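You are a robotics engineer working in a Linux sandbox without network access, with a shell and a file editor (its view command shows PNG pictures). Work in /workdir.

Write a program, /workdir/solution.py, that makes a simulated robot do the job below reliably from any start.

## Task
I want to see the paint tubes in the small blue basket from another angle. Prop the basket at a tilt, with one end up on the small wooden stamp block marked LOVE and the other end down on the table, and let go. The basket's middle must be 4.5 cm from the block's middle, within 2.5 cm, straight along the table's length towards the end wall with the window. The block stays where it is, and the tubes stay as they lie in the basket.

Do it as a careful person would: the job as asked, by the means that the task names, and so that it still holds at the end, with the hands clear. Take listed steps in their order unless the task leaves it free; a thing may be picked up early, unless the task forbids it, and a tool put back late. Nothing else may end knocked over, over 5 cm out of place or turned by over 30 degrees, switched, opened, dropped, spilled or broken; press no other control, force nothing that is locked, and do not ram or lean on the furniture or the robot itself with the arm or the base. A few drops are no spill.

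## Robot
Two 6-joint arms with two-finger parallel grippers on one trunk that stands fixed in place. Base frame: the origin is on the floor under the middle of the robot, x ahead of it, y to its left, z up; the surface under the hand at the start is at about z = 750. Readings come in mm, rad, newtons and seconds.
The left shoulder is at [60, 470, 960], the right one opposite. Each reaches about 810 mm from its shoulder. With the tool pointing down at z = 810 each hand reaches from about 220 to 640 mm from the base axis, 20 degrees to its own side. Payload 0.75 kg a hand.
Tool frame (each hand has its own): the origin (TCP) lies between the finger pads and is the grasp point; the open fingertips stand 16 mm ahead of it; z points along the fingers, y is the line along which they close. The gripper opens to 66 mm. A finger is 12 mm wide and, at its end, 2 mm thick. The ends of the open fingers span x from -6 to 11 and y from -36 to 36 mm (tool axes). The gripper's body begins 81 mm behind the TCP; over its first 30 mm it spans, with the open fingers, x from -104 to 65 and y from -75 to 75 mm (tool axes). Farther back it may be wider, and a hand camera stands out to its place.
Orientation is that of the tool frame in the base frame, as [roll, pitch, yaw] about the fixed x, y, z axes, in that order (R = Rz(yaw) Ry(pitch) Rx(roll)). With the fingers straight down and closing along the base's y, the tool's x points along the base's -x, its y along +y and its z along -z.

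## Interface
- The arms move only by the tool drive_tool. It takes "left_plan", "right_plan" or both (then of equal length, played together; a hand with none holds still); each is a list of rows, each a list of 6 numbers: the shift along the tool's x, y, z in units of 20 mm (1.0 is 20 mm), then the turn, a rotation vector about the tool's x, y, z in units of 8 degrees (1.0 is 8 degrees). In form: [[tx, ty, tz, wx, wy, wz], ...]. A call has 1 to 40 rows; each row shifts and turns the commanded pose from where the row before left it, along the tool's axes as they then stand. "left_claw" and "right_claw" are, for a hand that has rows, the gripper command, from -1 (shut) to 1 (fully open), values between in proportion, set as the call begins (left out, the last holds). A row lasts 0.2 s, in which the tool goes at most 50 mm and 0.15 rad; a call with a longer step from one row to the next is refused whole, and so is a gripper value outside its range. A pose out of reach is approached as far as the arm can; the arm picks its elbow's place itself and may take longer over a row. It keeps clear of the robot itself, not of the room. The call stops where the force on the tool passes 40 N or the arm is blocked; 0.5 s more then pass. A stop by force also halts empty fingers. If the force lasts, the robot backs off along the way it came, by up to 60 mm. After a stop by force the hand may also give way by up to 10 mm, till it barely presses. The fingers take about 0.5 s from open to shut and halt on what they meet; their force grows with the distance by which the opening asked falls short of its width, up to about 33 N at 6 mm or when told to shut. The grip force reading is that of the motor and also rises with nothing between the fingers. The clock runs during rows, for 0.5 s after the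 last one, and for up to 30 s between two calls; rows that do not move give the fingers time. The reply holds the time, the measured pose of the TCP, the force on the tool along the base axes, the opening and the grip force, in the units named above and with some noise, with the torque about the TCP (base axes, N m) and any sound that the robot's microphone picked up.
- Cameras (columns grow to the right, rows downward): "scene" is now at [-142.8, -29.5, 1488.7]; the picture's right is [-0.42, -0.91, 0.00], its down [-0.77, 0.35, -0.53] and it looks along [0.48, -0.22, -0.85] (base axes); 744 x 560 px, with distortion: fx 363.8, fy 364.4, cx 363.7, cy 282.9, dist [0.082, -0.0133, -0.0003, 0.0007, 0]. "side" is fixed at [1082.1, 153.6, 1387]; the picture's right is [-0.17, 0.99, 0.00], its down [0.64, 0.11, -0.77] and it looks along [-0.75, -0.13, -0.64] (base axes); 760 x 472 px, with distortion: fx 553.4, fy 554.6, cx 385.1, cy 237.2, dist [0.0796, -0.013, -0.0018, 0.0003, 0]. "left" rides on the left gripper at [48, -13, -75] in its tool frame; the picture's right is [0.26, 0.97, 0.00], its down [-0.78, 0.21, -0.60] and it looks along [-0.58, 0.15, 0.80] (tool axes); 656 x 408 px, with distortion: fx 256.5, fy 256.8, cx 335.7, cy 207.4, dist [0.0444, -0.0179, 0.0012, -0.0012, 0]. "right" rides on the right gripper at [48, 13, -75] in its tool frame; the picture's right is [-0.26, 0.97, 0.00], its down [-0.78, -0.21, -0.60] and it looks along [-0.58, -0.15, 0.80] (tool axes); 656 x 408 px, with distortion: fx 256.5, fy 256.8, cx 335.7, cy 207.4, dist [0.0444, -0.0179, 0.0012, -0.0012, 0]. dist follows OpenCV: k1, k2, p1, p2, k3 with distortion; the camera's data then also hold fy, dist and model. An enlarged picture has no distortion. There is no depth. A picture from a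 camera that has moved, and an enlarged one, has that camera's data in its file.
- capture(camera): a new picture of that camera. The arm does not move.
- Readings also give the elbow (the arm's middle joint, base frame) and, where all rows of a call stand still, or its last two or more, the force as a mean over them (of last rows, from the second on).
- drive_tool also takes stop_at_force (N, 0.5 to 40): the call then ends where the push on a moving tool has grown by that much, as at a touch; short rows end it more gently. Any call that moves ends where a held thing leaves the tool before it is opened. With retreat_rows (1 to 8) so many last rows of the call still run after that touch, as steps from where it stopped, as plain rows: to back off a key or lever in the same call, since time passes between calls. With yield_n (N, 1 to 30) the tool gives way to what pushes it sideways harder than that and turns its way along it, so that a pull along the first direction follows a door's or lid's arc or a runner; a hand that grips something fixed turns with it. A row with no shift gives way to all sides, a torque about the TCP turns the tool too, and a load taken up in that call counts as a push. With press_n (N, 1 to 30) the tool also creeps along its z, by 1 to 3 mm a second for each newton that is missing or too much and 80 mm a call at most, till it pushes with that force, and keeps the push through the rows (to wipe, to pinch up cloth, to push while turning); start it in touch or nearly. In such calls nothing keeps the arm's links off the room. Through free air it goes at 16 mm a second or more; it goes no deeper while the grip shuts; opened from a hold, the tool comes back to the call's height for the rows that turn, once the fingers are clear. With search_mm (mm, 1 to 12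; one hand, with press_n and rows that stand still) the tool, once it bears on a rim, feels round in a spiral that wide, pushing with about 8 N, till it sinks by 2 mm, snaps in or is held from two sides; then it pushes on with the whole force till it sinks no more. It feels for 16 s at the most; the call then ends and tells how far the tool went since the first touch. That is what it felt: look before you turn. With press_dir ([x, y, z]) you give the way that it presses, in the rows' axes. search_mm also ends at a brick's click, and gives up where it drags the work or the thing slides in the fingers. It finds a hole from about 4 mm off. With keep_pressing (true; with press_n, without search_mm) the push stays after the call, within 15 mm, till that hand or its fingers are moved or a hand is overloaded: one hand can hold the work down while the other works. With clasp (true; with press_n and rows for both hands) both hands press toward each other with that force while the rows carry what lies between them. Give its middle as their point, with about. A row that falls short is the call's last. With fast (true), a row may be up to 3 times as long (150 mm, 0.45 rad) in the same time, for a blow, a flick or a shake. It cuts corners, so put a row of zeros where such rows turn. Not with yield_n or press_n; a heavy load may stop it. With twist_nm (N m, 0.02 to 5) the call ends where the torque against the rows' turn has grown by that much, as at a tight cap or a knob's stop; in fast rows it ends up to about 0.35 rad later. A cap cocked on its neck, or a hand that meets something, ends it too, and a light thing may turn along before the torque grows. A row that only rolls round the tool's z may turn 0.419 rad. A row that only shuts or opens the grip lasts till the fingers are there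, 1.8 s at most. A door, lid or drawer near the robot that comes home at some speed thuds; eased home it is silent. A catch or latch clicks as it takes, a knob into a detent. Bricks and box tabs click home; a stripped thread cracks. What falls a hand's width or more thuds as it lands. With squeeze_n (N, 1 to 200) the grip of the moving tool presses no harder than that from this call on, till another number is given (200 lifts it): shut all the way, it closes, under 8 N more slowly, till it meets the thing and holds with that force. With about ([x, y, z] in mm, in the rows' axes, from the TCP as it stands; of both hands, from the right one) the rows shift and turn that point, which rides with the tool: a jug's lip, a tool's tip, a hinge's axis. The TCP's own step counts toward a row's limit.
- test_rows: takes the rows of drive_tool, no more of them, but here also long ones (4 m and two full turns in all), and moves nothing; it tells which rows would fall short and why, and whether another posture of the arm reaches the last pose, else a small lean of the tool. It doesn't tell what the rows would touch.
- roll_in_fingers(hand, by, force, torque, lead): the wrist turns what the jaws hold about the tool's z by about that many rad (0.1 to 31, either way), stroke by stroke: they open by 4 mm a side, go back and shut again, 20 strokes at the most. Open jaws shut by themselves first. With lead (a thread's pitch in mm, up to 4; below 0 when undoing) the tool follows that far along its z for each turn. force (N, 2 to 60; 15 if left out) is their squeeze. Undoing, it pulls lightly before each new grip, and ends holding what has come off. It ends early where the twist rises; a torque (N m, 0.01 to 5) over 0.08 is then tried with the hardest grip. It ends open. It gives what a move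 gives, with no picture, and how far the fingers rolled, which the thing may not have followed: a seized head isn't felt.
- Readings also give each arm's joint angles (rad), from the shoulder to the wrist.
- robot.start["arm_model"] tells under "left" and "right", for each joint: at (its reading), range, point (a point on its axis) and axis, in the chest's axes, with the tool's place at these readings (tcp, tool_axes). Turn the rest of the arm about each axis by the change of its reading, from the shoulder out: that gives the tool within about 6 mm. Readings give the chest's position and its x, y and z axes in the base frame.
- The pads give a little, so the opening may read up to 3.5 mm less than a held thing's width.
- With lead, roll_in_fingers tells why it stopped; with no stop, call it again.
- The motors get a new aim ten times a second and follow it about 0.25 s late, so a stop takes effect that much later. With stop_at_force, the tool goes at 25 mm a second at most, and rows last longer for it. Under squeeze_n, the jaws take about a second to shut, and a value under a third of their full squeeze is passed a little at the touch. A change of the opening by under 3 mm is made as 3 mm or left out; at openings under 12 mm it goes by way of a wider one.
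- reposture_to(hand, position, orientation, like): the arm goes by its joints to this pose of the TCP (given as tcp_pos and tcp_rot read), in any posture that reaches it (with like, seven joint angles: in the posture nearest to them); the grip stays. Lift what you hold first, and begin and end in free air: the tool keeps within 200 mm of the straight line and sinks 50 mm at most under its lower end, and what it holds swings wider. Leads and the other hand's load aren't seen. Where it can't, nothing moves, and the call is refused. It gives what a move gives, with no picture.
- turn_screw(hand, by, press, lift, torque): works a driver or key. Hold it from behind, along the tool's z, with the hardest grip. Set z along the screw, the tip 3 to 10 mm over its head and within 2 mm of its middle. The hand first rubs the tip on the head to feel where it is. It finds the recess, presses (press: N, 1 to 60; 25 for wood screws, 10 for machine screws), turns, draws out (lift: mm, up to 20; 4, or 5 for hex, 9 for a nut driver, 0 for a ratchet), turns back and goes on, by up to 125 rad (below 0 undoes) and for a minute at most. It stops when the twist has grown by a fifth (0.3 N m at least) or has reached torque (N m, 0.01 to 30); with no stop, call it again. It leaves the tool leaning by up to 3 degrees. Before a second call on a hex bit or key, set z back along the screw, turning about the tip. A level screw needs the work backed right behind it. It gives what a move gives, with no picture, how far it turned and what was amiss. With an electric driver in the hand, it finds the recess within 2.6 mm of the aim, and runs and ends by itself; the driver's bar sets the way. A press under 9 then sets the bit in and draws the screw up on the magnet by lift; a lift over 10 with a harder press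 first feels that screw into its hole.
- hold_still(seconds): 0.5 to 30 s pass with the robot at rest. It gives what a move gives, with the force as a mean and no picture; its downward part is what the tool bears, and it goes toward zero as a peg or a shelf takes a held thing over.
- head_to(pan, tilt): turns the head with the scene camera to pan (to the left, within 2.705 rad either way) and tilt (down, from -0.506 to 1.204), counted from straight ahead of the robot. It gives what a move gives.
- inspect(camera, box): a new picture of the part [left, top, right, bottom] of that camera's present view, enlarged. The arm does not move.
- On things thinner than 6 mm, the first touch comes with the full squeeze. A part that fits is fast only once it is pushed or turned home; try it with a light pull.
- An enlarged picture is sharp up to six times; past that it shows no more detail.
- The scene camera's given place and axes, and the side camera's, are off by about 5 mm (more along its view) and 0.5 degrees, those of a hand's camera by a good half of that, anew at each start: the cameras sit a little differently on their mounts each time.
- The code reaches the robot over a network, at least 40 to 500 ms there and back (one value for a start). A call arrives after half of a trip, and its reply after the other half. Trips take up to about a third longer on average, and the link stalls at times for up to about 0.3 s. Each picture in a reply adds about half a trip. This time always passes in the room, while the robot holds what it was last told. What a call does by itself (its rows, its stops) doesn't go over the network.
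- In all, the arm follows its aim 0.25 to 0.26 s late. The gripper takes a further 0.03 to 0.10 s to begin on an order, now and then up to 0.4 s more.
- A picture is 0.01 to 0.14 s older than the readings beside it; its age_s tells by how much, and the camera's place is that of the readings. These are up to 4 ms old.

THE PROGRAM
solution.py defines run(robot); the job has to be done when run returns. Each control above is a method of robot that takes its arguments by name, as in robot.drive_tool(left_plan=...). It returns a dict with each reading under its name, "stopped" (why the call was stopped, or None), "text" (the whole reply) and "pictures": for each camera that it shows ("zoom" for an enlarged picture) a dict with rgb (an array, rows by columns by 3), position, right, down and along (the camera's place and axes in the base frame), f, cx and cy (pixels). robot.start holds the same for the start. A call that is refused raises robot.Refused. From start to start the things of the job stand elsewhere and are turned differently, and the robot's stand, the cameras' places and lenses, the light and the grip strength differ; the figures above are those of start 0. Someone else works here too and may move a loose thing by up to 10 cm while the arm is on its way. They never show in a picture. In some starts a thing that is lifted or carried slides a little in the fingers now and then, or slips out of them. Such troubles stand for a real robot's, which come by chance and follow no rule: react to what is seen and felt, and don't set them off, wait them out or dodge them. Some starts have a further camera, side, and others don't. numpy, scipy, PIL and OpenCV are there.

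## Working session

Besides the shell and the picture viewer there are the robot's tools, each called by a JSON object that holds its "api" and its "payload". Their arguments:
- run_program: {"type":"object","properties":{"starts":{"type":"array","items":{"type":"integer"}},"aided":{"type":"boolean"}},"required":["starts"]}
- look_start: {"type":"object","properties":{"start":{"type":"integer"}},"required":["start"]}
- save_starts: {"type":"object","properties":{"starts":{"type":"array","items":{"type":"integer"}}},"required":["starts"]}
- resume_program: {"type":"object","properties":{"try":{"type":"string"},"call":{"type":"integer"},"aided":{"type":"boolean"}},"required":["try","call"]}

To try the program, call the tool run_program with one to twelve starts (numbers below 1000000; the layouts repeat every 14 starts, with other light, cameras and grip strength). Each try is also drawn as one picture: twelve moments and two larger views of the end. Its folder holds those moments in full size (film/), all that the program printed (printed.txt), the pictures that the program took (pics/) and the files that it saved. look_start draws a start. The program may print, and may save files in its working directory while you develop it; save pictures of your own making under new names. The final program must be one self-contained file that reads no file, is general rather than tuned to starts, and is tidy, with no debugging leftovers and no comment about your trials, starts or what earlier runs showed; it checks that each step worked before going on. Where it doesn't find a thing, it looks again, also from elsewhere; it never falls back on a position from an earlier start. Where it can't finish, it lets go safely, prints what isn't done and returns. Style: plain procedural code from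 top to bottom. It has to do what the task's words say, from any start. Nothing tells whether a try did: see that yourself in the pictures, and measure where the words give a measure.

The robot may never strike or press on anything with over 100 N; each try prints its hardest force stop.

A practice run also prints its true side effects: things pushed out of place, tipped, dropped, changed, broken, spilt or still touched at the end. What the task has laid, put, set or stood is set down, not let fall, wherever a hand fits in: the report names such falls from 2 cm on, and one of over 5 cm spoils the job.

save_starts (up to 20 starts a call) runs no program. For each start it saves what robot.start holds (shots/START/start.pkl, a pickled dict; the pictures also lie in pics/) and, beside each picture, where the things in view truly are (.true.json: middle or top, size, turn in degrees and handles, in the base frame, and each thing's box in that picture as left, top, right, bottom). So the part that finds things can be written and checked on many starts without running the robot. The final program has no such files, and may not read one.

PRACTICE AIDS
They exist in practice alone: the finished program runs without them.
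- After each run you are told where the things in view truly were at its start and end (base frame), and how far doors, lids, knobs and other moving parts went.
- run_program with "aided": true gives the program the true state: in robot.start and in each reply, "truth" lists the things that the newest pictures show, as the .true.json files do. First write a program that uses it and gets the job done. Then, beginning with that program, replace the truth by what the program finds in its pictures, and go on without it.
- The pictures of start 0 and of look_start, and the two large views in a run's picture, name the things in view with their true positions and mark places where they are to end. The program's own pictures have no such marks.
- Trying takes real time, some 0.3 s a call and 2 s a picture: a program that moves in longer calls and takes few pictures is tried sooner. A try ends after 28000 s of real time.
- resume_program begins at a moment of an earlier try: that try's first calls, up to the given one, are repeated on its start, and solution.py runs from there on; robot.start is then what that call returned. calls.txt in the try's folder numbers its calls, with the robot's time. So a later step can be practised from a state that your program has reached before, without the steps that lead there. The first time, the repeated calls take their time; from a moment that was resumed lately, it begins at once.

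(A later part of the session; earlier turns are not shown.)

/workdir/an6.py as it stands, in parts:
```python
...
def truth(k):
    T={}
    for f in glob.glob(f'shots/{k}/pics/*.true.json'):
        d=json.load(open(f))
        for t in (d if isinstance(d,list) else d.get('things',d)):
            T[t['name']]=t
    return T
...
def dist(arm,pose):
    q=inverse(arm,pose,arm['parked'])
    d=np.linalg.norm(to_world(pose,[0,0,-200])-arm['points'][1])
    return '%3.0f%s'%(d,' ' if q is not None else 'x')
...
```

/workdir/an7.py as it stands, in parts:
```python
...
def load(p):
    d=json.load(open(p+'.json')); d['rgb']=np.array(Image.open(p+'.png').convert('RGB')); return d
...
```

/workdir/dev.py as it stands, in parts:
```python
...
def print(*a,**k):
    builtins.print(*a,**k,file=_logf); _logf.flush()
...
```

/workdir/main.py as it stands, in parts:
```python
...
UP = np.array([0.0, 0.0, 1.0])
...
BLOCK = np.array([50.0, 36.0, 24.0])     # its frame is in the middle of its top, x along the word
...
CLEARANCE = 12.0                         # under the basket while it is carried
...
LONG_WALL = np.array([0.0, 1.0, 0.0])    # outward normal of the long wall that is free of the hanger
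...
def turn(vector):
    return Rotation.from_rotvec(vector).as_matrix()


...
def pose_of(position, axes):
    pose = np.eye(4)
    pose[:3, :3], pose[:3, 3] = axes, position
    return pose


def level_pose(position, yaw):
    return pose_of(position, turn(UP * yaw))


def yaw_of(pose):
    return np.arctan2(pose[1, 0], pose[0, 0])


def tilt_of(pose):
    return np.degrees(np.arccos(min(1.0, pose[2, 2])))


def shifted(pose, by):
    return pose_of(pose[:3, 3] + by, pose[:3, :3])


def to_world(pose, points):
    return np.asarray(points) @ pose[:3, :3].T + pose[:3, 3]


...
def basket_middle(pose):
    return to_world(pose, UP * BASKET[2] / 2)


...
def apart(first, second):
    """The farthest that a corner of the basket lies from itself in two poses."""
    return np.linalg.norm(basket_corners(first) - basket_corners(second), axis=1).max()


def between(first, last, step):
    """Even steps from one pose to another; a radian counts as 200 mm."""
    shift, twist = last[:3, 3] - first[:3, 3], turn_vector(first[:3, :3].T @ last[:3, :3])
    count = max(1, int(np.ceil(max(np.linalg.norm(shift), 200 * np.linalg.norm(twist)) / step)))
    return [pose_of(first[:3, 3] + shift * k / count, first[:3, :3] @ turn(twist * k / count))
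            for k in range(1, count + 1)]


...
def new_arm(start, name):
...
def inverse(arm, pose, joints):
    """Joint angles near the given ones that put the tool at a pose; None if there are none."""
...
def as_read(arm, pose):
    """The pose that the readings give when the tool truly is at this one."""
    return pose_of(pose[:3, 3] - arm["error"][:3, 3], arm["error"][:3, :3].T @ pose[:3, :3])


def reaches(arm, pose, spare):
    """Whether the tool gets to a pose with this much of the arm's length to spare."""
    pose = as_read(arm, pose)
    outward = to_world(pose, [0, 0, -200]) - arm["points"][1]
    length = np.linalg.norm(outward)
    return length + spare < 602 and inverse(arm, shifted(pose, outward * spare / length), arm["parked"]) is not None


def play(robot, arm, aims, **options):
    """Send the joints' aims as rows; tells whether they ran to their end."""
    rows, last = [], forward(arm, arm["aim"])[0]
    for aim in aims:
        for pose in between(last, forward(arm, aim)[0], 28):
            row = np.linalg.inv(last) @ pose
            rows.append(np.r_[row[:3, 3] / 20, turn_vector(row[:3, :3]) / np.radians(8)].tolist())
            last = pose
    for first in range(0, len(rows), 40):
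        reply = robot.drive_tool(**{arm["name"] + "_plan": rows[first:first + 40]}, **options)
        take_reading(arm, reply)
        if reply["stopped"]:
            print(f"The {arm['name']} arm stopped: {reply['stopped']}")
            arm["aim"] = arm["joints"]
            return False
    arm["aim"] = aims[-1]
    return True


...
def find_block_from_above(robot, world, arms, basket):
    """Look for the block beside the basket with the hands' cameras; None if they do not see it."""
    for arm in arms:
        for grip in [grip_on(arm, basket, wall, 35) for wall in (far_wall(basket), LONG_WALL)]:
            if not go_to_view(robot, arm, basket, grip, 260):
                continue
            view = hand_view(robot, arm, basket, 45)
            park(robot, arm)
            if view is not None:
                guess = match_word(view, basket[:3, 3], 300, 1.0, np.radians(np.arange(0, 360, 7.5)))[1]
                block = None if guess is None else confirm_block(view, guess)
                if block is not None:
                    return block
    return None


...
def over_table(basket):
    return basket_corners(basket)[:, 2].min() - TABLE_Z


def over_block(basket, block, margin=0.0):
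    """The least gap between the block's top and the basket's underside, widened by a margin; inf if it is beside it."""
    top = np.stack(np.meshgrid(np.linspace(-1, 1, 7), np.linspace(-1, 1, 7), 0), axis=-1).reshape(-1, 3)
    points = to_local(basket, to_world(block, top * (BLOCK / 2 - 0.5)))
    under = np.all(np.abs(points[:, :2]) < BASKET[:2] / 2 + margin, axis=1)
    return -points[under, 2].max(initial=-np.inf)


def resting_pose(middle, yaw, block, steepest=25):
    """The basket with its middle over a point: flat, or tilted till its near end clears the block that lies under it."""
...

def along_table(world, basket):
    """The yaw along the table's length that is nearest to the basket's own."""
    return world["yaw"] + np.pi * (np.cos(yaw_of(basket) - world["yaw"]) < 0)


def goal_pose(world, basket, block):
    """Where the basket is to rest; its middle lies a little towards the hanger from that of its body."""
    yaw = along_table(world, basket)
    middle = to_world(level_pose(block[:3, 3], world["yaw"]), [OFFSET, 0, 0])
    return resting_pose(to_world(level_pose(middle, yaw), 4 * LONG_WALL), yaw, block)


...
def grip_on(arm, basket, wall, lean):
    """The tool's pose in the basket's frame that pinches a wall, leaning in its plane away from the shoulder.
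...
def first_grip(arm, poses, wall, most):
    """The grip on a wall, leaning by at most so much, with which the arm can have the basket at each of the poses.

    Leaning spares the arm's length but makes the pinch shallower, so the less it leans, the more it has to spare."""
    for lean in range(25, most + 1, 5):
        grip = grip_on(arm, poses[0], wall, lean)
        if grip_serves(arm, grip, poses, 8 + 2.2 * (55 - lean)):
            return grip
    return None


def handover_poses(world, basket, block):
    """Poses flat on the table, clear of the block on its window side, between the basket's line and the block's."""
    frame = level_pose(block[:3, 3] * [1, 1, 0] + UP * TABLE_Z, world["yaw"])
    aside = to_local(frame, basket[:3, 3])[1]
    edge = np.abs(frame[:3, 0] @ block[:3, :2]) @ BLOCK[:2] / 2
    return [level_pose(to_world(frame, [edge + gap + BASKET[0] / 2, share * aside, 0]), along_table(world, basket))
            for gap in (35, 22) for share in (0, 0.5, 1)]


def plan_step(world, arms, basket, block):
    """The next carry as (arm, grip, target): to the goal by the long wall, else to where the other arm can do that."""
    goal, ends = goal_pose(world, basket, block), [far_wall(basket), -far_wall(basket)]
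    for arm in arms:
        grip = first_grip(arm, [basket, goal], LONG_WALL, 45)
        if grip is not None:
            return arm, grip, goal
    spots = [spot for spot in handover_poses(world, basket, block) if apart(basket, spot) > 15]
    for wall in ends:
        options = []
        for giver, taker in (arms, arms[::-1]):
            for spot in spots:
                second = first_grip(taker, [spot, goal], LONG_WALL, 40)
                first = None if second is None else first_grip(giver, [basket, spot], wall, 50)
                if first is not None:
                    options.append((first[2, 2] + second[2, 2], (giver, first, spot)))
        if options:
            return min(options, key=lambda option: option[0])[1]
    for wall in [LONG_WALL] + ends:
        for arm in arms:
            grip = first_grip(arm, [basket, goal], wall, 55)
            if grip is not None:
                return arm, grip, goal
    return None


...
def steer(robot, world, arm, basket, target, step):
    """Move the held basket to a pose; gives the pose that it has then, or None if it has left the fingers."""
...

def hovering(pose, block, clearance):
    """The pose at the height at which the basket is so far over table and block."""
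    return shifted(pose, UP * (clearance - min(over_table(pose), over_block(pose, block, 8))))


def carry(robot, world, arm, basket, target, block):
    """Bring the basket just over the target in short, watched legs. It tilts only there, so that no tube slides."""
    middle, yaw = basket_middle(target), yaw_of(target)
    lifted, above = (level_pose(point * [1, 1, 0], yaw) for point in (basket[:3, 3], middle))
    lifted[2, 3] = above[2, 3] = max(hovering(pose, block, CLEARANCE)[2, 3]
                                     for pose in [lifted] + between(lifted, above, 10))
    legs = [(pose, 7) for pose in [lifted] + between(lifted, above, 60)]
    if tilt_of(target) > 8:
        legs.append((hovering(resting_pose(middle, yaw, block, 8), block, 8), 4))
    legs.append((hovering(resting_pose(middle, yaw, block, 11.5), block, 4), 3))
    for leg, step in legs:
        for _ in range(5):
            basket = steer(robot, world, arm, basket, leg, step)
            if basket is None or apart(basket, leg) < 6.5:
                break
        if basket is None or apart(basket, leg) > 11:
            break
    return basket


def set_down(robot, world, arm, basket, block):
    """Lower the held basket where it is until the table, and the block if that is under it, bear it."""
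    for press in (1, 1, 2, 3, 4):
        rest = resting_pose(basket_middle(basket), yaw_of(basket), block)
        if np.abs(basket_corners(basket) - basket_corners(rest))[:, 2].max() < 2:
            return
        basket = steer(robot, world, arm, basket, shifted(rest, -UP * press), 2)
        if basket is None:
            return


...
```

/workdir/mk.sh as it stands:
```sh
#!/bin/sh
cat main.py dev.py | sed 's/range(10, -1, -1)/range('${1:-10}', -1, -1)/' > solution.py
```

```bash
cd /workdir; sed 's/  */ /g' runs/010_start11/moves.txt | grep -E "^(28|30|32|34|36|38|45) " | cut -c1-200; cat > an10.py <<'E'
from an6 import *
for k in range(14):
    st=pickle.load(open(f'shots/{k}/start.pkl','rb')); T=truth(k)
    R=new_arm(st,'right')
    c=np.array(T['small basket']['centre'])+7.5*b; c[2]=750
    B=level_pose(c,np.pi/4); s=np.array(T['rubber stamp']['centre'],float); s[2]=774; K=level_pose(s,-np.pi/4)
    w=dict(yaw=np.pi/4); G=goal_pose(w,B,K); o=[]
    for L in (30,35,40,45):
        g=grip_on(R,B,LONG_WALL,L); r=[]
        for t in (0,7):
            P=hovering(resting_pose(basket_middle(G),np.pi/4,K,t),K,12); q=inverse(R,P@g,R['parked'])
            r.append('None' if q is None else '%3.0f/%3.0f'%(np.degrees(q[4]),np.degrees(q[3])))
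        o.append('L%d '%L+' '.join(r))
    print('%2d'%k,' | '.join(o))
print(np.degrees(R['range']))
E
python3 an10.py
```

```text
28 r q [ 54. 43.4 79. -30.3 12.2 33.4] want [ -1.77 -11.65 17.66 -9.36 -8.69 8.55] moved [-1.72 -9.05 17.42 -8.88 -8.48 8.48] lag [ 0.06 2.6 -0.24 0.48 0.21 -0.07] F [12, 21, -10] [-0.28, 0.32, -0.18]
30 r q [ 52. 36.5 92.6 -50.8 6.1 52.7] want [ -1.98 -9.23 13.52 -18.34 -6.06 16.78] moved [ -1.95 -6.88 13.58 -20.51 -6.13 19.31] lag [ 0.03 2.35 0.06 -2.17 -0.07 2.53] F [9, 14, -13] [-0.24, 0.16, -0
32 r q [ 52. 37. 92.6 -43.1 5.8 45. ] want [-0.03 0.87 -0.82 9.25 -0.25 -9.73] moved [ 0. 0.52 0. 7.73 -0.29 -7.73] lag [ 0.03 -0.36 0.82 -1.52 -0.04 1.99] F [-6, -13, 5] [0.2, 0.03, 0.14] gap 2.3 
34 r q [ 49.5 30.6 103.2 -88.7 2.3 88.8] want [ -2.58 -8.45 11.31 -75.64 -2.95 72.93] moved [ -2.52 -6.42 10.6 -45.61 -3.5 43.83] lag [ 0.06 2.04 -0.71 30.04 -0.54 -29.1 ] F [10, 10, -13] [0.17, 0.31,
36 r q [ 49.5 30.7 104.6 -88.8 2. 89.3] want [ -0.06 0.7 0.97 29.2 -0.16 -29.27] moved [ 0. 0.11 1.43 -0.11 -0.29 0.52] lag [ 0.06 -0.58 0.46 -29.31 -0.13 29.79] F [0, 1, 0] [-0.17, -0.07, -0.21] gap 
38 r q [ 49.5 31. 104. -82.9 2.1 82.6] want [ -0.06 0.81 -1.7 25.26 -0.19 -26.67] moved [ 0. 0.29 -0.63 5.9 0.11 -6.7 ] lag [ 0.06 -0.52 1.07 -19.36 0.3 19.96] F [-7, -8, 7] [-0.19, -0.08, -0.24] gap 
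45 r q [49.1 34.1 96. -1.8 13.3 0.7] want [ -0.58 3.82 -8.55 81.55 11.46 -82.29] moved [ -0.4 3.09 -7.96 81.13 11.17 -81.93] lag [ 0.18 -0.73 0.59 -0.42 -0.29 0.36] F [-10, -13, 4] [0.37, -0.32, 0.01]
 0 L30  24/-12  36/ -6 | L35  17/-21  28/-10 | L40  10/-43  20/-16 | L45   8/-96  13/-31
 1 L30  21/ -5  33/ -2 | L35  13/ -9  25/ -4 | L40   5/-26  17/ -7 | L45   4/-142   9/-15
 2 L30  21/-11  33/ -6 | L35  14/-21  25/ -9 | L40   7/-50  17/-15 | L45   7/-120  10/-32
 3 L30  24/ -1  36/ -1 | L35  16/ -3  28/ -1 | L40   8/ -6  20/ -2 | L45  -1/ 53  11/ -4
 4 L30  25/  1  37/  0 | L35  17/  2  29/  1 | L40   9/  3  21/  1 | L45   1/ 53  12/  2
 5 L30  22/ -7  34/ -3 | L35  14/-12  25/ -5 | L40   6/-33  17/ -9 | L45   5/-126  10/-20
 6 L30  23/ -4  35/ -2 | L35  15/ -6  27/ -3 | L40   7/-16  19/ -5 | L45   3/-126  10/-10
 7 L30  23/ -3  35/ -2 | L35  15/ -6  27/ -3 | L40   7/-16  18/ -5 | L45   3/-131  10/-10
 8 L30  28/ -2  41/ -1 | L35  20/ -3  32/ -2 | L40  12/ -7  24/ -3 | L45   4/-26  15/ -5
 9 L30  23/ -1  35/ -1 | L35  15/ -2  27/ -1 | L40   7/ -6  19/ -2 | L45  -2/ 30  11/ -4
10 L30  21/ -1  32/ -0 | L35  13/ -1  24/ -0 | L40   4/ -4  16/ -1 | L45  -4/  4   8/ -2
11 L30  20/ -0  32/ -0 | L35  12/ -1  24/ -0 | L40   4/ -2  16/ -0 | L45  -4/  2   8/ -1
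12 L30  30/ -1  42/ -1 | L35  21/ -2  33/ -1 | L40  13/ -4  25/ -2 | L45   5/-13  17/ -3
13 L30  26/ -7  38/ -3 | L35  18/-11  30/ -5 | L40  10/-22  22/ -9 | L45   5/-73  14/-16
[[-175.  175.]
 [-104.   70.]
 [   2.  178.]
 [-175.  175.]
 [-105.  126.]
 [-175.  175.]]
```

```bash
cd /workdir; python3 - <<'E'
s=open('main.py').read()
def rep(a,b):
    global s
    assert s.count(a)==1,(s.count(a),a)
    s=s.replace(a,b)
def cut(a,b,new):
    global s
    i=s.index(a); j=s.index(b,i); s=s[:i]+new+s[j:]
cut("def reaches(","def play(",'''def reaches(arm, pose, spare):
    """Whether the tool gets to a pose with its wrist well bent and this much of the arm's length to spare."""
    pose = as_read(arm, pose)
    wrist = to_world(pose, [0, 0, -200])
    joints = inverse(arm, pose, arm["parked"]) if np.linalg.norm(wrist - arm["points"][1]) + spare < 602 else None
    return joints is not None and joints[4] > np.radians(12)


''')
cut("def hovering(","def set_down(",'''def carry(robot, world, arm, basket, target, block):
    """Lift the basket and bring it just over the target in short, watched legs; gives its pose as steer does."""
    above, close = approach_poses(target, block)
    lifted = level_pose([basket[0, 3], basket[1, 3], above[2, 3]], yaw_of(target))
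    lifted[2, 3] = above[2, 3] = max(hovering(pose, block, CLEARANCE)[2, 3]
                                     for pose in [lifted] + between(lifted, above, 10))
    for leg in [lifted] + between(lifted, above, 60) + [close]:
        for _ in range(5):
            basket = steer(robot, world, arm, basket, leg, 3 if leg is close else 7)
            if basket is None or apart(basket, leg) < 6.5:
                break
        if basket is None or apart(basket, leg) > 11:
            break
    return basket


''')
rep('''def along_table(''','''def hovering(pose, block, clearance):
    """The pose at the height at which the basket is so far over table and block."""
    return shifted(pose, UP * (clearance - min(over_table(pose), over_block(pose, block, 8))))


def approach_poses(target, block):
    """The last two poses over a target. They are less steep than it, so that the tubes do not slide."""
    return [hovering(resting_pose(basket_middle(target), yaw_of(target), block, steepest), block, clearance)
            for steepest, clearance in ((7, CLEARANCE), (11.5, 4))]


def along_table(''')
rep("""    for arm in arms:
        grip = first_grip(arm, [basket, goal], LONG_WALL, 45)""","""    ending = approach_poses(goal, block)
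    for arm in arms:
        grip = first_grip(arm, [basket] + ending, LONG_WALL, 45)""")
rep("first_grip(taker, [spot, goal], LONG_WALL, 40)","first_grip(taker, [spot] + ending, LONG_WALL, 40)")
rep("grip = first_grip(arm, [basket, goal], wall, 55)","grip = first_grip(arm, [basket] + ending, wall, 55)")
open('main.py','w').write(s)
E
cat > an9.py <<'E'
from an6 import *
import time,sys
def setup(k):
    st=pickle.load(open(f'shots/{k}/start.pkl','rb')); T=truth(k)
    arms=[new_arm(st,n) for n in('right','left')]
    c=np.array(T['small basket']['centre'])+7.5*b; c[2]=750
    s=np.array(T['rubber stamp']['centre'],float); s[2]=774
    return arms,level_pose(c,np.pi/4),level_pose(s,-np.pi/4)
def wr(arm,P):
    q=inverse(arm,P,arm['parked']); return -99 if q is None else np.degrees(q[4])
def chain(arms,B,K):
    w=dict(yaw=np.pi/4); out=[]; s=K[:3,3]
    for i in range(4):
        r=plan_step(w,arms,B,K)
        if r is None: out.append('NONE'); break
        arm,g,tg=r
        ax=(B@g)[:3,:3]@turn([0,np.radians(12),0]); V=pose_of(basket_middle(B)-ax@[-55,0,170],ax)
        out.append('%s L%.0f x%.0f d %s %s wr v%.0f p%.0f g%.0f a%.0f to %.0f %.0f'%(arm['name'][0],np.degrees(np.arccos(-g[2,2])),g[0,3],dist(arm,B@g),dist(arm,tg@g),wr(arm,V),wr(arm,shifted(B@g,UP*50)),wr(arm,B@g),wr(arm,approach_poses(tg,K)[0]@g),(tg[:3,3]-s)@a,-(tg[:3,3]-s)@b)); B=tg
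        if tilt_of(tg)>3: break
    return out
if __name__=='__main__':
  for k in range(14):
    t=time.time(); print(k,' | '.join(chain(*setup(k))),'%.1fs'%(time.time()-t))
E
python3 an9.py
```

```text
0 l L40 x84 d 554  515  wr v38 p38 g33 a19 to 125 -0 | r L30 x-27 d 527  497  wr v56 p38 g32 a36 to 39 -4 0.2s
1 l L35 x84 d 542  525  wr v44 p35 g30 a26 to 138 -56 | r L30 x-27 d 530  481  wr v56 p38 g32 a33 to 39 -4 0.2s
2 l L35 x84 d 544  545  wr v45 p38 g33 a30 to 125 -0 | r L25 x-27 d 522  494  wr v64 p43 g36 a41 to 39 -4 0.2s
3 l L45 x84 d 554  554  wr v27 p28 g24 a21 to 125 -19 | r L30 x-27 d 535  504  wr v58 p39 g33 a36 to 39 -4 0.2s
4 l L50 x84 d 564  580  wr v21 p29 g25 a23 to 138 -0 | r L35 x-27 d 542  495  wr v50 p34 g28 a29 to 39 -4 0.2s
5 l L35 x84 d 539  526  wr v45 p39 g33 a26 to 138 -43 | r L30 x-27 d 533  485  wr v57 p39 g33 a34 to 39 -4 0.2s
6 l L35 x84 d 545  533  wr v45 p40 g35 a28 to 125 -52 | r L30 x-27 d 531  496  wr v56 p38 g32 a35 to 39 -4 0.2s
7 l L45 x84 d 556  562  wr v27 p28 g23 a23 to 138 -0 | r L30 x-27 d 538  494  wr v58 p39 g33 a35 to 39 -4 0.2s
8 l L50 x84 d 582  559  wr v29 p38 g35 a18 to 125 0 | r L35 x-27 d 549  516  wr v50 p35 g30 a32 to 39 -4 0.2s
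9 l L40 x84 d 555  547  wr v37 p36 g32 a25 to 125 -39 | r L30 x-27 d 531  498  wr v57 p38 g32 a35 to 39 -4 0.2s
10 l L35 x84 d 535  504  wr v43 p35 g30 a22 to 138 -99 | r L30 x-27 d 529  476  wr v56 p38 g32 a32 to 39 -4 0.2s
11 l L30 x84 d 534  521  wr v52 p39 g33 a31 to 138 -98 | r L30 x-27 d 526  473  wr v56 p38 g32 a32 to 39 -4 0.2s
12 l L40 x84 d 543  550  wr v36 p34 g29 a27 to 138 -43 | r L40 x-27 d 560  509  wr v42 p32 g27 a25 to 39 -4 0.2s
13 l L40 x84 d 546  551  wr v36 p32 g28 a27 to 138 -0 | r L35 x-27 d 546  500  wr v50 p35 g29 a30 to 39 -4 0.1s
```

```bash
cd /workdir; python3 - <<'E'
s=open('main.py').read()
def rep(a,b):
    global s
    assert s.count(a)==1,(s.count(a),a)
    s=s.replace(a,b)
rep("8 + 2.2 * (55 - lean)","14 + 2 * (55 - lean)")
rep("for gap in (35, 22) for share in (0, 0.5, 1)]","for gap in (30, 20) for share in (0.5, 1, 0)]")
open('main.py','w').write(s)
E
python3 an9.py; ./mk.sh 5
```

```text
0 l L40 x84 d 554  506  wr v38 p38 g33 a18 to 133 -10 | r L30 x-27 d 536  497  wr v57 p40 g34 a36 to 39 -4 0.2s
1 l L35 x84 d 542  524  wr v44 p35 g30 a26 to 133 -56 | r L30 x-27 d 525  481  wr v56 p37 g31 a33 to 39 -4 0.2s
2 l L35 x84 d 544  520  wr v45 p38 g33 a25 to 123 -24 | r L25 x-27 d 524  494  wr v64 p43 g37 a41 to 39 -4 0.2s
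3 l L45 x84 d 554  553  wr v27 p28 g24 a21 to 123 -19 | r L30 x-27 d 533  504  wr v57 p38 g32 a36 to 39 -4 0.2s
4 l L50 x84 d 564  553  wr v21 p29 g25 a16 to 133 -26 | r L35 x-27 d 537  495  wr v49 p33 g27 a29 to 39 -4 0.2s
5 l L35 x84 d 539  525  wr v45 p39 g33 a26 to 133 -43 | r L30 x-27 d 528  485  wr v56 p38 g32 a34 to 39 -4 0.2s
6 l L35 x84 d 545  533  wr v45 p40 g35 a28 to 123 -52 | r L30 x-27 d 529  496  wr v56 p38 g32 a35 to 39 -4 0.2s
7 l L45 x84 d 556  551  wr v27 p28 g23 a20 to 133 -10 | r L30 x-27 d 533  494  wr v57 p38 g32 a35 to 39 -4 0.2s
8 l L35 x-84 d 548  530  wr v54 p37 g31 a27 to 133 -58 | r L40 x-27 d 548  500  wr v40 p29 g24 a24 to 39 -4 0.2s
9 l L40 x84 d 555  547  wr v37 p36 g32 a25 to 123 -39 | r L30 x-27 d 529  498  wr v56 p38 g32 a35 to 39 -4 0.2s
10 l L35 x84 d 535  504  wr v43 p35 g30 a22 to 133 -99 | r L30 x-27 d 524  476  wr v55 p38 g32 a32 to 39 -4 0.2s
11 l L30 x84 d 534  520  wr v52 p39 g33 a31 to 123 -98 | r L25 x-27 d 527  491  wr v65 p44 g38 a40 to 39 -4 0.2s
12 l L40 x84 d 543  549  wr v36 p34 g29 a27 to 133 -43 | r L40 x-27 d 555  509  wr v41 p31 g25 a25 to 39 -4 0.2s
13 l L40 x84 d 546  536  wr v36 p32 g28 a24 to 133 -14 | r L35 x-27 d 542  500  wr v49 p34 g29 a30 to 39 -4 0.2s
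```

{"api": "run_program", "payload": {"starts": [1,2,5,6,7,9,10,13], "aided": true}}

```text
start 1: the program ran to its end; ended at 171 s after 130 calls; force stops 0; side effects: none; picture: runs/011_start1/film.png
truly, at the start (base frame, mm): small basket middle [562.0, 63.0, 789.0], turned -45.0 degrees; craft table top [538.0, -325.0, 750.0], turned -45.0 degrees; paint tube middle [542.0, 85.0, 767.0], turned -45.0 degrees; paint tube middle [574.0, 53.0, 767.0], turned -45.0 degrees; rubber stamp middle [442.0, -126.0, 762.0], turned -45.0 degrees
truly, at the end (base frame, mm): small basket middle [479.0, -95.0, 807.0], turned -45.0 degrees; craft table top [538.0, -325.0, 750.0], turned -45.0 degrees; gift tag middle [379.0, -513.0, 751.0], turned -135.0 degrees; plain card middle [481.0, -438.0, 750.0], turned -135.0 degrees; rubber stamp middle [442.0, -126.0, 762.0], turned -45.0 degrees; badge back middle [538.0, -339.0, 753.0], turned -135.0 degrees; paint tube middle [491.0, -111.0, 785.0], turned -48.0 degrees; paint tube middle [453.0, -75.0, 785.0], turned -45.0 degrees; badge back middle [580.0, -382.0, 753.0], turned -135.0 degrees; badge front middle [594.0, -283.0, 754.0], turned -135.0 degrees

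start 2: the program ran to its end; ended at 138 s after 109 calls; force stops 0; side effects: none; picture: runs/011_start2/film.png
truly, at the start (base frame, mm): small basket middle [597.0, 136.0, 789.0], turned -45.0 degrees; craft table top [467.0, -325.0, 750.0], turned -45.0 degrees; rubber stamp middle [412.0, -107.0, 762.0], turned -45.0 degrees
truly, at the end (base frame, mm): small basket middle [451.0, -77.0, 807.0], turned -45.0 degrees; craft table top [467.0, -325.0, 750.0], turned -45.0 degrees; plain card middle [410.0, -438.0, 750.0], turned -135.0 degrees; badge back middle [467.0, -339.0, 753.0], turned -135.0 degrees; gift tag middle [308.0, -513.0, 751.0], turned -135.0 degrees; badge back middle [509.0, -382.0, 753.0], turned -135.0 degrees; badge front middle [523.0, -283.0, 754.0], turned -135.0 degrees; rubber stamp middle [411.0, -108.0, 762.0], turned -45.0 degrees; badge front middle [566.0, -325.0, 754.0], turned -135.0 degrees; badge back middle [552.0, -424.0, 753.0], turned -135.0 degrees; gift tag middle [385.0, -590.0, 751.0], turned -135.0 degrees; paint tube middle [470.0, -85.0, 782.0], turned -45.0 degrees; paint tube middle [428.0, -50.0, 783.0], turned -41.0 degrees

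start 5: the program ran to its end; ended at 118 s after 91 calls; force stops 0; side effects: none; picture: runs/011_start5/film.png
truly, at the start (base frame, mm): small basket middle [601.0, 162.0, 789.0], turned -45.0 degrees; craft table top [467.0, -325.0, 750.0], turned -45.0 degrees; rubber stamp middle [435.0, -115.0, 762.0], turned -45.0 degrees; badge front middle [523.0, -283.0, 754.0], turned -135.0 degrees; badge back middle [467.0, -339.0, 753.0], turned -135.0 degrees; gift box lid middle [619.0, -202.0, 760.0], turned -135.0 degrees; badge front middle [566.0, -325.0, 754.0], turned -135.0 degrees; badge back middle [509.0, -382.0, 753.0], turned -135.0 degrees; plain card middle [410.0, -438.0, 750.0], turned -135.0 degrees
truly, at the end (base frame, mm): small basket middle [472.0, -86.0, 807.0], turned -45.0 degrees; craft table top [467.0, -325.0, 750.0], turned -45.0 degrees; plain card middle [410.0, -438.0, 750.0], turned -135.0 degrees; badge back middle [467.0, -339.0, 753.0], turned -135.0 degrees; gift tag middle [308.0, -513.0, 751.0], turned -135.0 degrees; badge back middle [509.0, -382.0, 753.0], turned -135.0 degrees; badge front middle [523.0, -283.0, 754.0], turned -135.0 degrees; rubber stamp middle [435.0, -115.0, 762.0], turned -45.0 degrees; badge front middle [566.0, -325.0, 754.0], turned -135.0 degrees; badge back middle [552.0, -424.0, 753.0], turned -135.0 degrees; gift tag middle [385.0, -590.0, 751.0], turned -135.0 degrees; paint tube middle [479.0, -99.0, 785.0], turned -45.0 degrees; paint tube middle [446.0, -67.0, 785.0], turned -46.0 degrees

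start 6: the program ran to its end; ended at 98 s after 85 calls; force stops 0; side effects: none; picture: runs/011_start6/film.png
truly, at the start (base frame, mm): small basket middle [611.0, 175.0, 789.0], turned -45.0 degrees; craft table top [467.0, -325.0, 750.0], turned -45.0 degrees; rubber stamp middle [455.0, -118.0, 762.0], turned -45.0 degrees; paint tube middle [590.0, 197.0, 767.0], turned -45.0 degrees; badge front middle [523.0, -283.0, 754.0], turned -135.0 degrees; paint tube middle [623.0, 165.0, 767.0], turned -45.0 degrees; badge back middle [467.0, -339.0, 753.0], turned -135.0 degrees; gift box lid middle [619.0, -202.0, 760.0], turned -135.0 degrees; badge front middle [566.0, -325.0, 754.0], turned -135.0 degrees; badge back middle [509.0, -382.0, 753.0], turned -135.0 degrees; plain card middle [410.0, -438.0, 750.0], turned -135.0 degrees; wooden plaque middle [693.0, -106.0, 756.0], turned -135.0 degrees
truly, at the end (base frame, mm): small basket middle [493.0, -87.0, 807.0], turned -45.0 degrees; craft table top [467.0, -325.0, 750.0], turned -45.0 degrees; plain card middle [410.0, -438.0, 750.0], turned -135.0 degrees; badge back middle [467.0, -339.0, 753.0], turned -135.0 degrees; gift tag middle [308.0, -513.0, 751.0], turned -135.0 degrees; badge back middle [509.0, -382.0, 753.0], turned -135.0 degrees; badge front middle [523.0, -283.0, 754.0], turned -135.0 degrees; rubber stamp middle [455.0, -118.0, 762.0], turned -45.0 degrees; badge front middle [566.0, -325.0, 754.0], turned -135.0 degrees; badge back middle [552.0, -424.0, 753.0], turned -135.0 degrees; gift tag middle [385.0, -590.0, 751.0], turned -135.0 degrees

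start 7: the program ran to its end; ended at 144 s after 99 calls; force stops 0; side effects: none; picture: runs/011_start7/film.png
truly, at the start (base frame, mm): small basket middle [591.0, 35.0, 789.0], turned -45.0 degrees; craft table top [467.0, -325.0, 750.0], turned -45.0 degrees; rubber stamp middle [455.0, -120.0, 762.0], turned -45.0 degrees; badge back middle [467.0, -339.0, 753.0], turned -135.0 degrees; paint tube middle [571.0, 57.0, 767.0], turned -45.0 degrees; badge front middle [523.0, -283.0, 754.0], turned -135.0 degrees; badge back middle [509.0, -382.0, 753.0], turned -135.0 degrees; paint tube middle [603.0, 25.0, 767.0], turned -45.0 degrees; badge front middle [566.0, -325.0, 754.0], turned -135.0 degrees; plain card middle [410.0, -438.0, 750.0], turned -135.0 degrees; gift box lid middle [619.0, -202.0, 760.0], turned -135.0 degrees; badge back middle [552.0, -424.0, 753.0], turned -135.0 degrees; badge front middle [608.0, -368.0, 754.0], turned -135.0 degrees; gift tag middle [308.0, -513.0, 751.0], turned -135.0 degrees; wooden rosette middle [672.0, -262.0, 754.0], turned -135.0 degrees
truly, at the end (base frame, mm): small basket middle [493.0, -89.0, 807.0], turned -46.0 degrees; craft table top [467.0, -325.0, 750.0], turned -45.0 degrees; plain card middle [410.0, -438.0, 750.0], turned -135.0 degrees; badge back middle [467.0, -339.0, 753.0], turned -135.0 degrees; gift tag middle [308.0, -513.0, 751.0], turned -135.0 degrees; badge back middle [509.0, -382.0, 753.0], turned -135.0 degrees; badge front middle [523.0, -283.0, 754.0], turned -135.0 degrees; rubber stamp middle [455.0, -120.0, 762.0], turned -45.0 degrees; badge front middle [566.0, -325.0, 754.0], turned -135.0 degrees; badge back middle [552.0, -424.0, 753.0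], turned -135.0 degrees; gift tag middle [385.0, -590.0, 751.0], turned -135.0 degrees; paint tube middle [506.0, -107.0, 785.0], turned -49.0 degrees; paint tube middle [471.0, -72.0, 785.0], turned -46.0 degrees

start 9: the program ran to its end; ended at 98 s after 82 calls; force stops 0; side effects: none; picture: runs/011_start9/film.png
truly, at the start (base frame, mm): small basket middle [619.0, 125.0, 789.0], turned -45.0 degrees; craft table top [467.0, -325.0, 750.0], turned -45.0 degrees; rubber stamp middle [467.0, -126.0, 762.0], turned -45.0 degrees; badge front middle [523.0, -283.0, 754.0], turned -135.0 degrees; badge back middle [467.0, -339.0, 753.0], turned -135.0 degrees; gift box lid middle [619.0, -201.0, 760.0], turned -135.0 degrees; badge front middle [566.0, -325.0, 754.0], turned -135.0 degrees; badge back middle [509.0, -382.0, 753.0], turned -135.0 degrees; plain card middle [410.0, -438.0, 750.0], turned -135.0 degrees; wooden plaque middle [693.0, -106.0, 756.0], turned -135.0 degrees; wooden rosette middle [672.0, -261.0, 754.0], turned -135.0 degrees; badge front middle [608.0, -367.0, 754.0], turned -135.0 degrees; paint tube middle [598.0, 147.0, 767.0], turned -45.0 degrees; badge back middle [552.0, -424.0, 753.0], turned -135.0 degrees; paint tube middle [631.0, 115.0, 767.0], turned -45.0 degrees
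truly, at the end (base frame, mm): small basket middle [504.0, -96.0, 807.0], turned -45.0 degrees; craft table top [467.0, -325.0, 750.0], turned -45.0 degrees; plain card middle [410.0, -438.0, 750.0], turned -135.0 degrees; badge back middle [467.0, -339.0, 753.0], turned -135.0 degrees; gift tag middle [308.0, -513.0, 751.0], turned -135.0 degrees; badge back middle [509.0, -382.0, 753.0], turned -135.0 degrees; badge front middle [523.0, -283.0, 754.0], turned -135.0 degrees; rubber stamp middle [467.0, -126.0, 762.0], turned -45.0 degrees; badge front middle [566.0, -325.0, 754.0], turned -135.0 degrees; badge back middle [552.0, -424.0, 753.0], turned -135.0 degrees; gift tag middle [386.0, -590.0, 751.0], turned -135.0 degrees; paint tube middle [512.0, -111.0, 785.0], turned -45.0 degrees; paint tube middle [479.0, -78.0, 785.0], turned -45.0 degrees

start 10: the program ran to its end; ended at 107 s after 80 calls; force stops 0; side effects: none; picture: runs/011_start10/film.png
truly, at the start (base frame, mm): small basket middle [575.0, 105.0, 789.0], turned -45.0 degrees; craft table top [467.0, -325.0, 750.0], turned -45.0 degrees; rubber stamp middle [455.0, -145.0, 762.0], turned -45.0 degrees; paint tube middle [554.0, 127.0, 767.0], turned -45.0 degrees; paint tube middle [587.0, 95.0, 767.0], turned -45.0 degrees; badge back middle [467.0, -339.0, 753.0], turned -135.0 degrees; badge front middle [523.0, -283.0, 754.0], turned -135.0 degrees; badge back middle [509.0, -382.0, 753.0], turned -135.0 degrees; badge front middle [566.0, -325.0, 754.0], turned -135.0 degrees; gift box lid middle [619.0, -201.0, 760.0], turned -135.0 degrees; plain card middle [410.0, -438.0, 750.0], turned -135.0 degrees; badge back middle [552.0, -424.0, 753.0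], turned -135.0 degrees; badge front middle [608.0, -367.0, 754.0], turned -135.0 degrees; wooden rosette middle [672.0, -261.0, 754.0], turned -135.0 degrees; gift tag middle [308.0, -513.0, 751.0], turned -135.0 degrees; wooden plaque middle [693.0, -106.0, 756.0], turned -135.0 degrees
truly, at the end (base frame, mm): small basket middle [492.0, -114.0, 807.0], turned -45.0 degrees; craft table top [467.0, -325.0, 750.0], turned -45.0 degrees; plain card middle [410.0, -438.0, 750.0], turned -135.0 degrees; badge back middle [467.0, -339.0, 753.0], turned -135.0 degrees; gift tag middle [308.0, -513.0, 751.0], turned -135.0 degrees; badge back middle [509.0, -382.0, 753.0], turned -135.0 degrees; rubber stamp middle [455.0, -145.0, 762.0], turned -45.0 degrees; badge front middle [523.0, -283.0, 754.0], turned -135.0 degrees; paint tube middle [500.0, -129.0, 785.0], turned -45.0 degrees; paint tube middle [468.0, -97.0, 785.0], turned -45.0 degrees; badge front middle [566.0, -325.0, 754.0], turned -135.0 degrees; badge back middle [552.0, -424.0, 753.0], turned -135.0 degrees; gift tag middle [386.0, -590.0, 751.0], turned -135.0 degrees

start 13: the program ran to its end; ended at 118 s after 75 calls; force stops 0; side effects: none; picture: runs/011_start13/film.png
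truly, at the start (base frame, mm): small basket middle [592.0, 85.0, 789.0], turned -45.0 degrees; craft table top [431.0, -361.0, 750.0], turned -45.0 degrees; rubber stamp middle [451.0, -86.0, 762.0], turned -45.0 degrees; paint tube middle [571.0, 107.0, 767.0], turned -45.0 degrees; badge front middle [488.0, -318.0, 754.0], turned -135.0 degrees; gift box lid middle [583.0, -237.0, 760.0], turned -135.0 degrees; badge back middle [431.0, -375.0, 753.0], turned -135.0 degrees; paint tube middle [604.0, 75.0, 767.0], turned -45.0 degrees; badge front middle [530.0, -361.0, 754.0], turned -135.0 degrees; wooden plaque middle [658.0, -141.0, 756.0], turned -135.0 degrees; badge back middle [474.0, -417.0, 753.0], turned -135.0 degrees; wooden rosette middle [636.0, -297.0, 754.0], turned -135.0 degrees
truly, at the end (base frame, mm): small basket middle [486.0, -53.0, 807.0], turned -44.0 degrees; craft table top [431.0, -361.0, 750.0], turned -45.0 degrees; badge back middle [431.0, -375.0, 753.0], turned -135.0 degrees; plain card middle [375.0, -474.0, 750.0], turned -135.0 degrees; badge front middle [488.0, -318.0, 754.0], turned -135.0 degrees; badge back middle [474.0, -417.0, 753.0], turned -135.0 degrees; gift tag middle [272.0, -548.0, 751.0], turned -135.0 degrees; badge front middle [530.0, -361.0, 754.0], turned -135.0 degrees; badge back middle [516.0, -460.0, 753.0], turned -135.0 degrees; rubber stamp middle [451.0, -86.0, 762.0], turned -45.0 degrees; badge front middle [573.0, -403.0, 754.0], turned -135.0 degrees; gift box lid middle [583.0, -237.0, 760.0], turned -135.0 degrees; gift tag middle [350.0, -626.0, 751.0], turned -135.0 degrees
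```

```bash
cd /workdir; cat > brief.py <<'E'
import sys,re,glob
import numpy as np
for d in sorted(glob.glob(f'runs/{sys.argv[1]}_start*'),key=lambda d:int(d.split('start')[1])):
    print('==',d); first=True; n=0
    for l in open(d+'/out.txt'):
        l=re.sub(r'\[ ','[',re.sub(' +',' ',l.strip()))
        l=re.sub(r'(\d)\.\d?(?=[ \]|])',r'\1',l)
        if l.startswith('TRUE BLOCK') and first: first=False; continue
        if ' steer err' in l:
            e=np.array(re.search(r'err\[(.*?)\]',l).group(1).split(),float)
            if np.abs(e).max()<8: continue
        if 'find_block' in l and 'None' not in l or ' hand_view E' in l or 'is propped' in l: continue
        if 'hand_view FAILED' in l or 'find_basket' in l and n==0: n=1; continue
        if 'plan_step' in l: l=l.split('->')[0]
        if ' pinch [' in l: l=l.split('pinch')[0]+'pinch gap'+l.split('gap')[1].split('|')[0]
        if 'find_basket' in l and '|' in l and 'None' not in l:
            if ' t0 foot0' in l or ' t13 foot0' in l: continue
            l=l.split('[')[0]+l.split('|')[1]
        print(' ',l.replace('array','')[:135])
E
python3 brief.py 011
```

```text
== runs/011_start1
  8 t7 plan_step left lean 35 [83 0 40] 
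  25 t32 track_basket jump 10 [567 81 749] y45 p0 r-0| true [570 70 789] y-45 t0 foot0
  25 t32 pinch gap 2 tcp[74 -0 41]
  33 t42 track_basket jump 17 [501 12 749] y45 p-0 r0| true [504 2 789] y-45 t0 foot0
  33 t42 steer err[2 -0 -12] [0 0 -0] low -0 tcp[74 1 57]| true [504 2 789] y-45 t0 foot0
  48 t59 plan_step right lean 30 [-27 48 45] 
  62 t78 pinch gap 2 tcp[-25 49 47]
  The right arm stopped: stopped in row 9 (right hand): the held thing left the tool; the commanded pose is now the measured one
  65 t83 steer LOST
  72 t91 plan_step right lean 30 [-27 48 45] 
  TUBE MOVED 88 tube1 [1 30] -> [1 34] -44.0
  89 t115 pinch gap 2 tcp[-27 48 46]
  TUBE MOVED 92 tube0 [1 -16] -> [3 -21] -47.0
  The right arm stopped: stopped in row 7 (right hand): the held thing left the tool; the commanded pose is now the measured one
  92 t118 steer LOST
  99 t127 plan_step right lean 30 [-27 48 45] 
  113 t146 pinch gap 2 tcp[-27 48 44]
  END along 48 side -4 | true [479 -95 807] y-45 t13 foot0 tubes [([3., -21]), ([1., 34])] t 170.1
== runs/011_start2
  13 t12 plan_step left lean 35 [83 0 40] 
  21 t27 pinch None gap 65 | true [597 136 789] y-45 t0 foot0
  27 t34 plan_step left lean 35 [83 0 40] 
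  46 t60 pinch gap 2 tcp[84 -1 43]
  73 t94 plan_step right lean 30 [-27 48 45] 
  88 t114 pinch gap 2 tcp[-26 43 45]
  TUBE MOVED 97 tube1 [1 30] -> [8 35] -40.0
  TUBE MOVED 97 tube0 [1 -16] -> [14 -19] -44.0
  TRUE BLOCK 97 ([411.0, -108.0, 762], -45.0, 0)
  98 t124 track_basket jump 34 [443 -71 768] y45 p11 r0| true [450 -71 807] y-44 t12 foot1
  98 t124 steer err[1 3 -15] [-3 3 0] low 1 tcp[-36 45 65]| true [450 -71 807] y-44 t12 foot1
  END along 50 side -6 | true [451 -77 807] y-45 t13 foot0 tubes [([14., -19]), ([8., 35])] t 138.0
== runs/011_start5
  8 t7 plan_step left lean 35 [83 0 40] 
  25 t32 track_basket jump 8 [606 162 750] y44 p0 r-0| true [607 168 789] y-45 t0 foot0
  25 t32 pinch gap 2 tcp[76 -0 39]
  TUBE MOVED 28 tube0 [0 -16] -> [4 -16] -45.0
  29 t35 track_basket jump 6 [609 167 758] y44 p-3 r0| true [607 170 798] y-45 t3 foot4
  56 t69 plan_step right lean 30 [-27 48 45] 
  74 t94 pinch gap 2 tcp[-26 50 45]
  END along 46 side -5 | true [472 -86 807] y-45 t13 foot0 tubes [([4., -16]), ([1., 30])] t 117.1
== runs/011_start6
  8 t7 plan_step left lean 40 [83 0 44] 
  21 t24 pinch gap 2 tcp[81 1 42]
  50 t56 plan_step right lean 30 [-27 48 45] 
  64 t73 pinch gap 2 tcp[-25 47 46]
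  TUBE MOVED 71 tube1 [1 30] -> [9 35] -42.0
  TUBE MOVED 71 tube0 [1 -16] -> [19 -17] -43.0
  72 t82 track_basket jump 33 [484 -95 770] y44 p12 r-0| true [492 -84 807] y-45 t12 foot1
  72 t82 steer err[-1 1 -12] [-3 3 0 ] low 2 tcp[-31 48 66]| true [492 -84 807] y-45 t12 foot1
  END along 48 side -4 | true [493 -87 807] y-45 t13 foot0 tubes [([19., -17]), ([9., 35])] t 97.6
== runs/011_start7
  8 t7 plan_step left lean 45 [83 0 49] 
  21 t31 pinch gap 2 tcp[78 -0 48]
  42 t58 plan_step right lean 30 [-27 48 45] 
  56 t80 pinch gap 2 tcp[-27 48 44]
  60 t84 track_basket jump 27 [536 -18 755] y44 p0 r2| true [544 -24 794] y-46 t3 foot1
  60 t84 steer err[-5 -0 -27] [1 2 -0] low 2 tcp[-26 48 66]| true [544 -24 794] y-46 t3 foot1
  TUBE MOVED 61 tube0 [1 -16] -> [2 -21] -47.0
  The right arm stopped: stopped in row 6 (right hand): the held thing left the tool; the commanded pose is now the measured one
  61 t87 steer LOST
  67 t94 plan_step right lean 30 [-27 48 45] 
  82 t118 pinch gap 2 tcp[-26 46 45]
  TRUE BLOCK 93 ([455.0, -119.0, 762], -45.0, 0)
  TRUE BLOCK 95 ([455.0, -120.0, 762], -45.0, 0)
  END along 48 side -4 | true [493 -89 807] y-46 t13 foot0 tubes [([2., -21]), ([1., 30])] t 143.3
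== runs/011_start9
  8 t7 plan_step left lean 40 [83 0 44] 
  30 t36 pinch gap 2 tcp[80 1 42]
  52 t61 plan_step right lean 30 [-27 48 45] 
  65 t77 pinch gap 2 tcp[-26 47 45]
  END along 47 side -4 | true [504 -96 807] y-45 t13 foot0 tubes [([1., -16]), ([1., 30])] t 98.1
== runs/011_start10
  8 t6 plan_step left lean 35 [83 0 40] 
  27 t34 pinch gap 2 tcp[83 0 40]
  48 t61 plan_step right lean 30 [-27 48 45] 
  61 t80 pinch gap 2 tcp[-26 46 46]
  END along 48 side -4 | true [492 -114 807] y-45 t13 foot0 tubes [([1., -16]), ([1., 30])] t 106.5
== runs/011_start13
  8 t8 plan_step left lean 40 [83 0 44] 
  22 t34 pinch gap 2 tcp[85 0 43]
  26 t37 track_basket jump 6 [585 86 755] y44 p-1 r0| true [589 85 795] y-45 t2 foot3
  43 t63 plan_step right lean 35 [-27 48 45] 
  58 t89 pinch gap 2 tcp[-28 51 44]
  END along 48 side -1 | true [486 -53 807] y-44 t13 foot0 tubes [([1., -16]), ([1., 30])] t 116.5
```

```bash
cd /workdir; for k in 2 6; do grep -A9 -E "pinch \[" runs/011_start$k/out.txt | tail -11 | sed 's/  */ /g; s/\[ /[/g' | cut -c1-140; echo; done; python3 - <<'E'
import pickle,numpy as np
for k in (1,2,5,6,7,9,10,13):
    r=pickle.load(open(f'runs/011_start{k}/moves.pkl','rb'))
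    print(k,[ (x['name'][0],x['gap']) [1] for x in r if x['gap']<8])
E
ls runs/011_start1; head -c 600 runs/011_start1/printed.txt
```

```text
--
88 t114 pinch [484.3 1.9 750.1] y43.2 p-0.1 r-0.1 gap 2.3 tcp[-26.3 43.8 45.3]| true [486 -3 789] y-47 t0 foot0
92 t117 steer err[-2.6 -1.3 -0.9] [0.6 1.2 -0.1] low 30.9 tcp[-26.2 44. 45. ]| true [484 -5 821] y-45 t1 foot30
94 t120 steer err[3.3 3. 5.3] [0.6 -0.9 0.5] low 35.0 tcp[-27.2 44.3 43.8]| true [469 -37 827] y-45 t2 foot35
96 t121 steer err[0.5 -0.7 -1. ] [0.3 0.2 -0.5] low 27.2 tcp[-26.8 45.4 44.3]| true [467 -41 821] y-45 t3 foot27
 TUBE MOVED 97 tube1 [1. 30.] -> [8. 35.] -40.0
 TUBE MOVED 97 tube0 [1. -16.] -> [14. -19.] -44.0
 TRUE BLOCK 97 ([411.0, -108.0, 762.0], -45.0, 0)
98 t124 track_basket jump 34.3 [443.1 -71.9 768.4] y45.9 p11.6 r0.0| true [450 -71 807] y-44 t12 foot1
98 t124 steer err[1.2 3.6 -15.1] [-3.2 3.2 0.7] low 1.3 tcp[-36. 45.4 65.7]| true [450 -71 807] y-44 t12 foot1
100 t126 steer err[-3.1 1.6 -3.3] [0.7 1.4 -0.2] low 18.0 tcp[-35.6 44.7 66.3]| true [445 -76 818] y-45 t8 foot17

--
64 t73 pinch [523.6 -0.5 751.5] y45.2 p0.0 r-0.1 gap 2.3 tcp[-25.8 47.8 46.6]| true [525 5 789] y-45 t0 foot0
68 t76 steer err[-1.4 -1.1 -4. ] [0.1 0.7 0.7] low 27.9 tcp[-25.7 48.4 47.6]| true [524 4 817] y-44 t1 foot26
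70 t79 steer err[-0.5 1.8 1.3] [1. -0. -0.2] low 29.7 tcp[-25.8 48.6 47. ]| true [508 -40 822] y-45 t3 foot28
 TUBE MOVED 71 tube1 [1. 30.] -> [9. 35.] -42.0
 TUBE MOVED 71 tube0 [1. -16.] -> [19. -17.] -43.0
72 t82 track_basket jump 33.5 [484.3 -95.6 770.4] y44.8 p12.1 r-0.1| true [492 -84 807] y-45 t12 foot1
72 t82 steer err[-1.8 1.3 -12.7] [-3.7 3.6 0. ] low 2.5 tcp[-31.6 48.2 66.8]| true [492 -84 807] y-45 t12 foot1
74 t84 steer err[-2. -2.9 -3.2] [0. 1.1 -0.1] low 17.7 tcp[-31.4 48.2 65.7]| true [491 -91 817] y-45 t8 foot16
76 t86 steer err[-0.7 -1.5 -2.1] [-0. 0.5 -0.2] low 3.7 tcp[-32. 47.9 66.2]| true [492 -89 808] y-45 t12 foot2
78 t87 steer err[1.2 -0.1 2.4] [0.1 -0.4 -0.1] low 1.8 tcp[-31.8 47.4 66.3]| true [493 -89 807] y-45 t13 foot0

1 [2.3, 2.3, 2.3, 2.3, 2.3, 2.6, 2.6, 2.6, 2.3, 0.0, 2.3, 0.0, 2.3, 2.3, 2.3, 2.3, 2.3, 2.3]
2 [2.3, 2.3, 2.3, 2.3, 2.3, 2.3, 2.3, 2.3, 2.3, 2.3, 2.3, 2.3, 2.3, 2.3, 2.3, 2.3, 2.3, 2.3]
5 [2.2, 2.2, 2.2, 2.2, 2.2, 2.2, 2.2, 2.2, 2.2, 2.2, 2.2, 2.2, 2.2, 2.2, 2.2, 2.2, 2.2, 2.2]
6 [2.3, 2.3, 2.3, 2.3, 2.3, 2.3, 2.3, 2.3, 2.3, 2.3, 2.3, 2.3, 2.3, 2.3, 2.3, 2.3, 2.3, 2.3, 2.3]
7 [2.5, 2.5, 2.5, 2.5, 2.5, 2.5, 2.5, 2.3, 2.3, 0.0, 2.3, 2.3, 2.3, 2.3, 2.3, 2.3]
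9 [2.4, 2.4, 2.4, 2.4, 2.4, 2.4, 2.4, 2.4, 2.4, 2.4, 2.4, 2.4, 2.4]
10 [2.1, 2.4, 2.4, 2.4, 2.4, 2.4, 2.4, 2.1, 2.1, 2.1, 2.1, 2.1, 2.1, 2.1]
13 [2.3, 2.3, 2.3, 2.3, 2.3, 2.3, 2.3, 2.3, 2.3, 2.3, 2.3, 2.3, 2.3]
calls.txt
film
film.png
moves.pkl
moves.txt
out.txt
pics
printed.txt
solution.py
```

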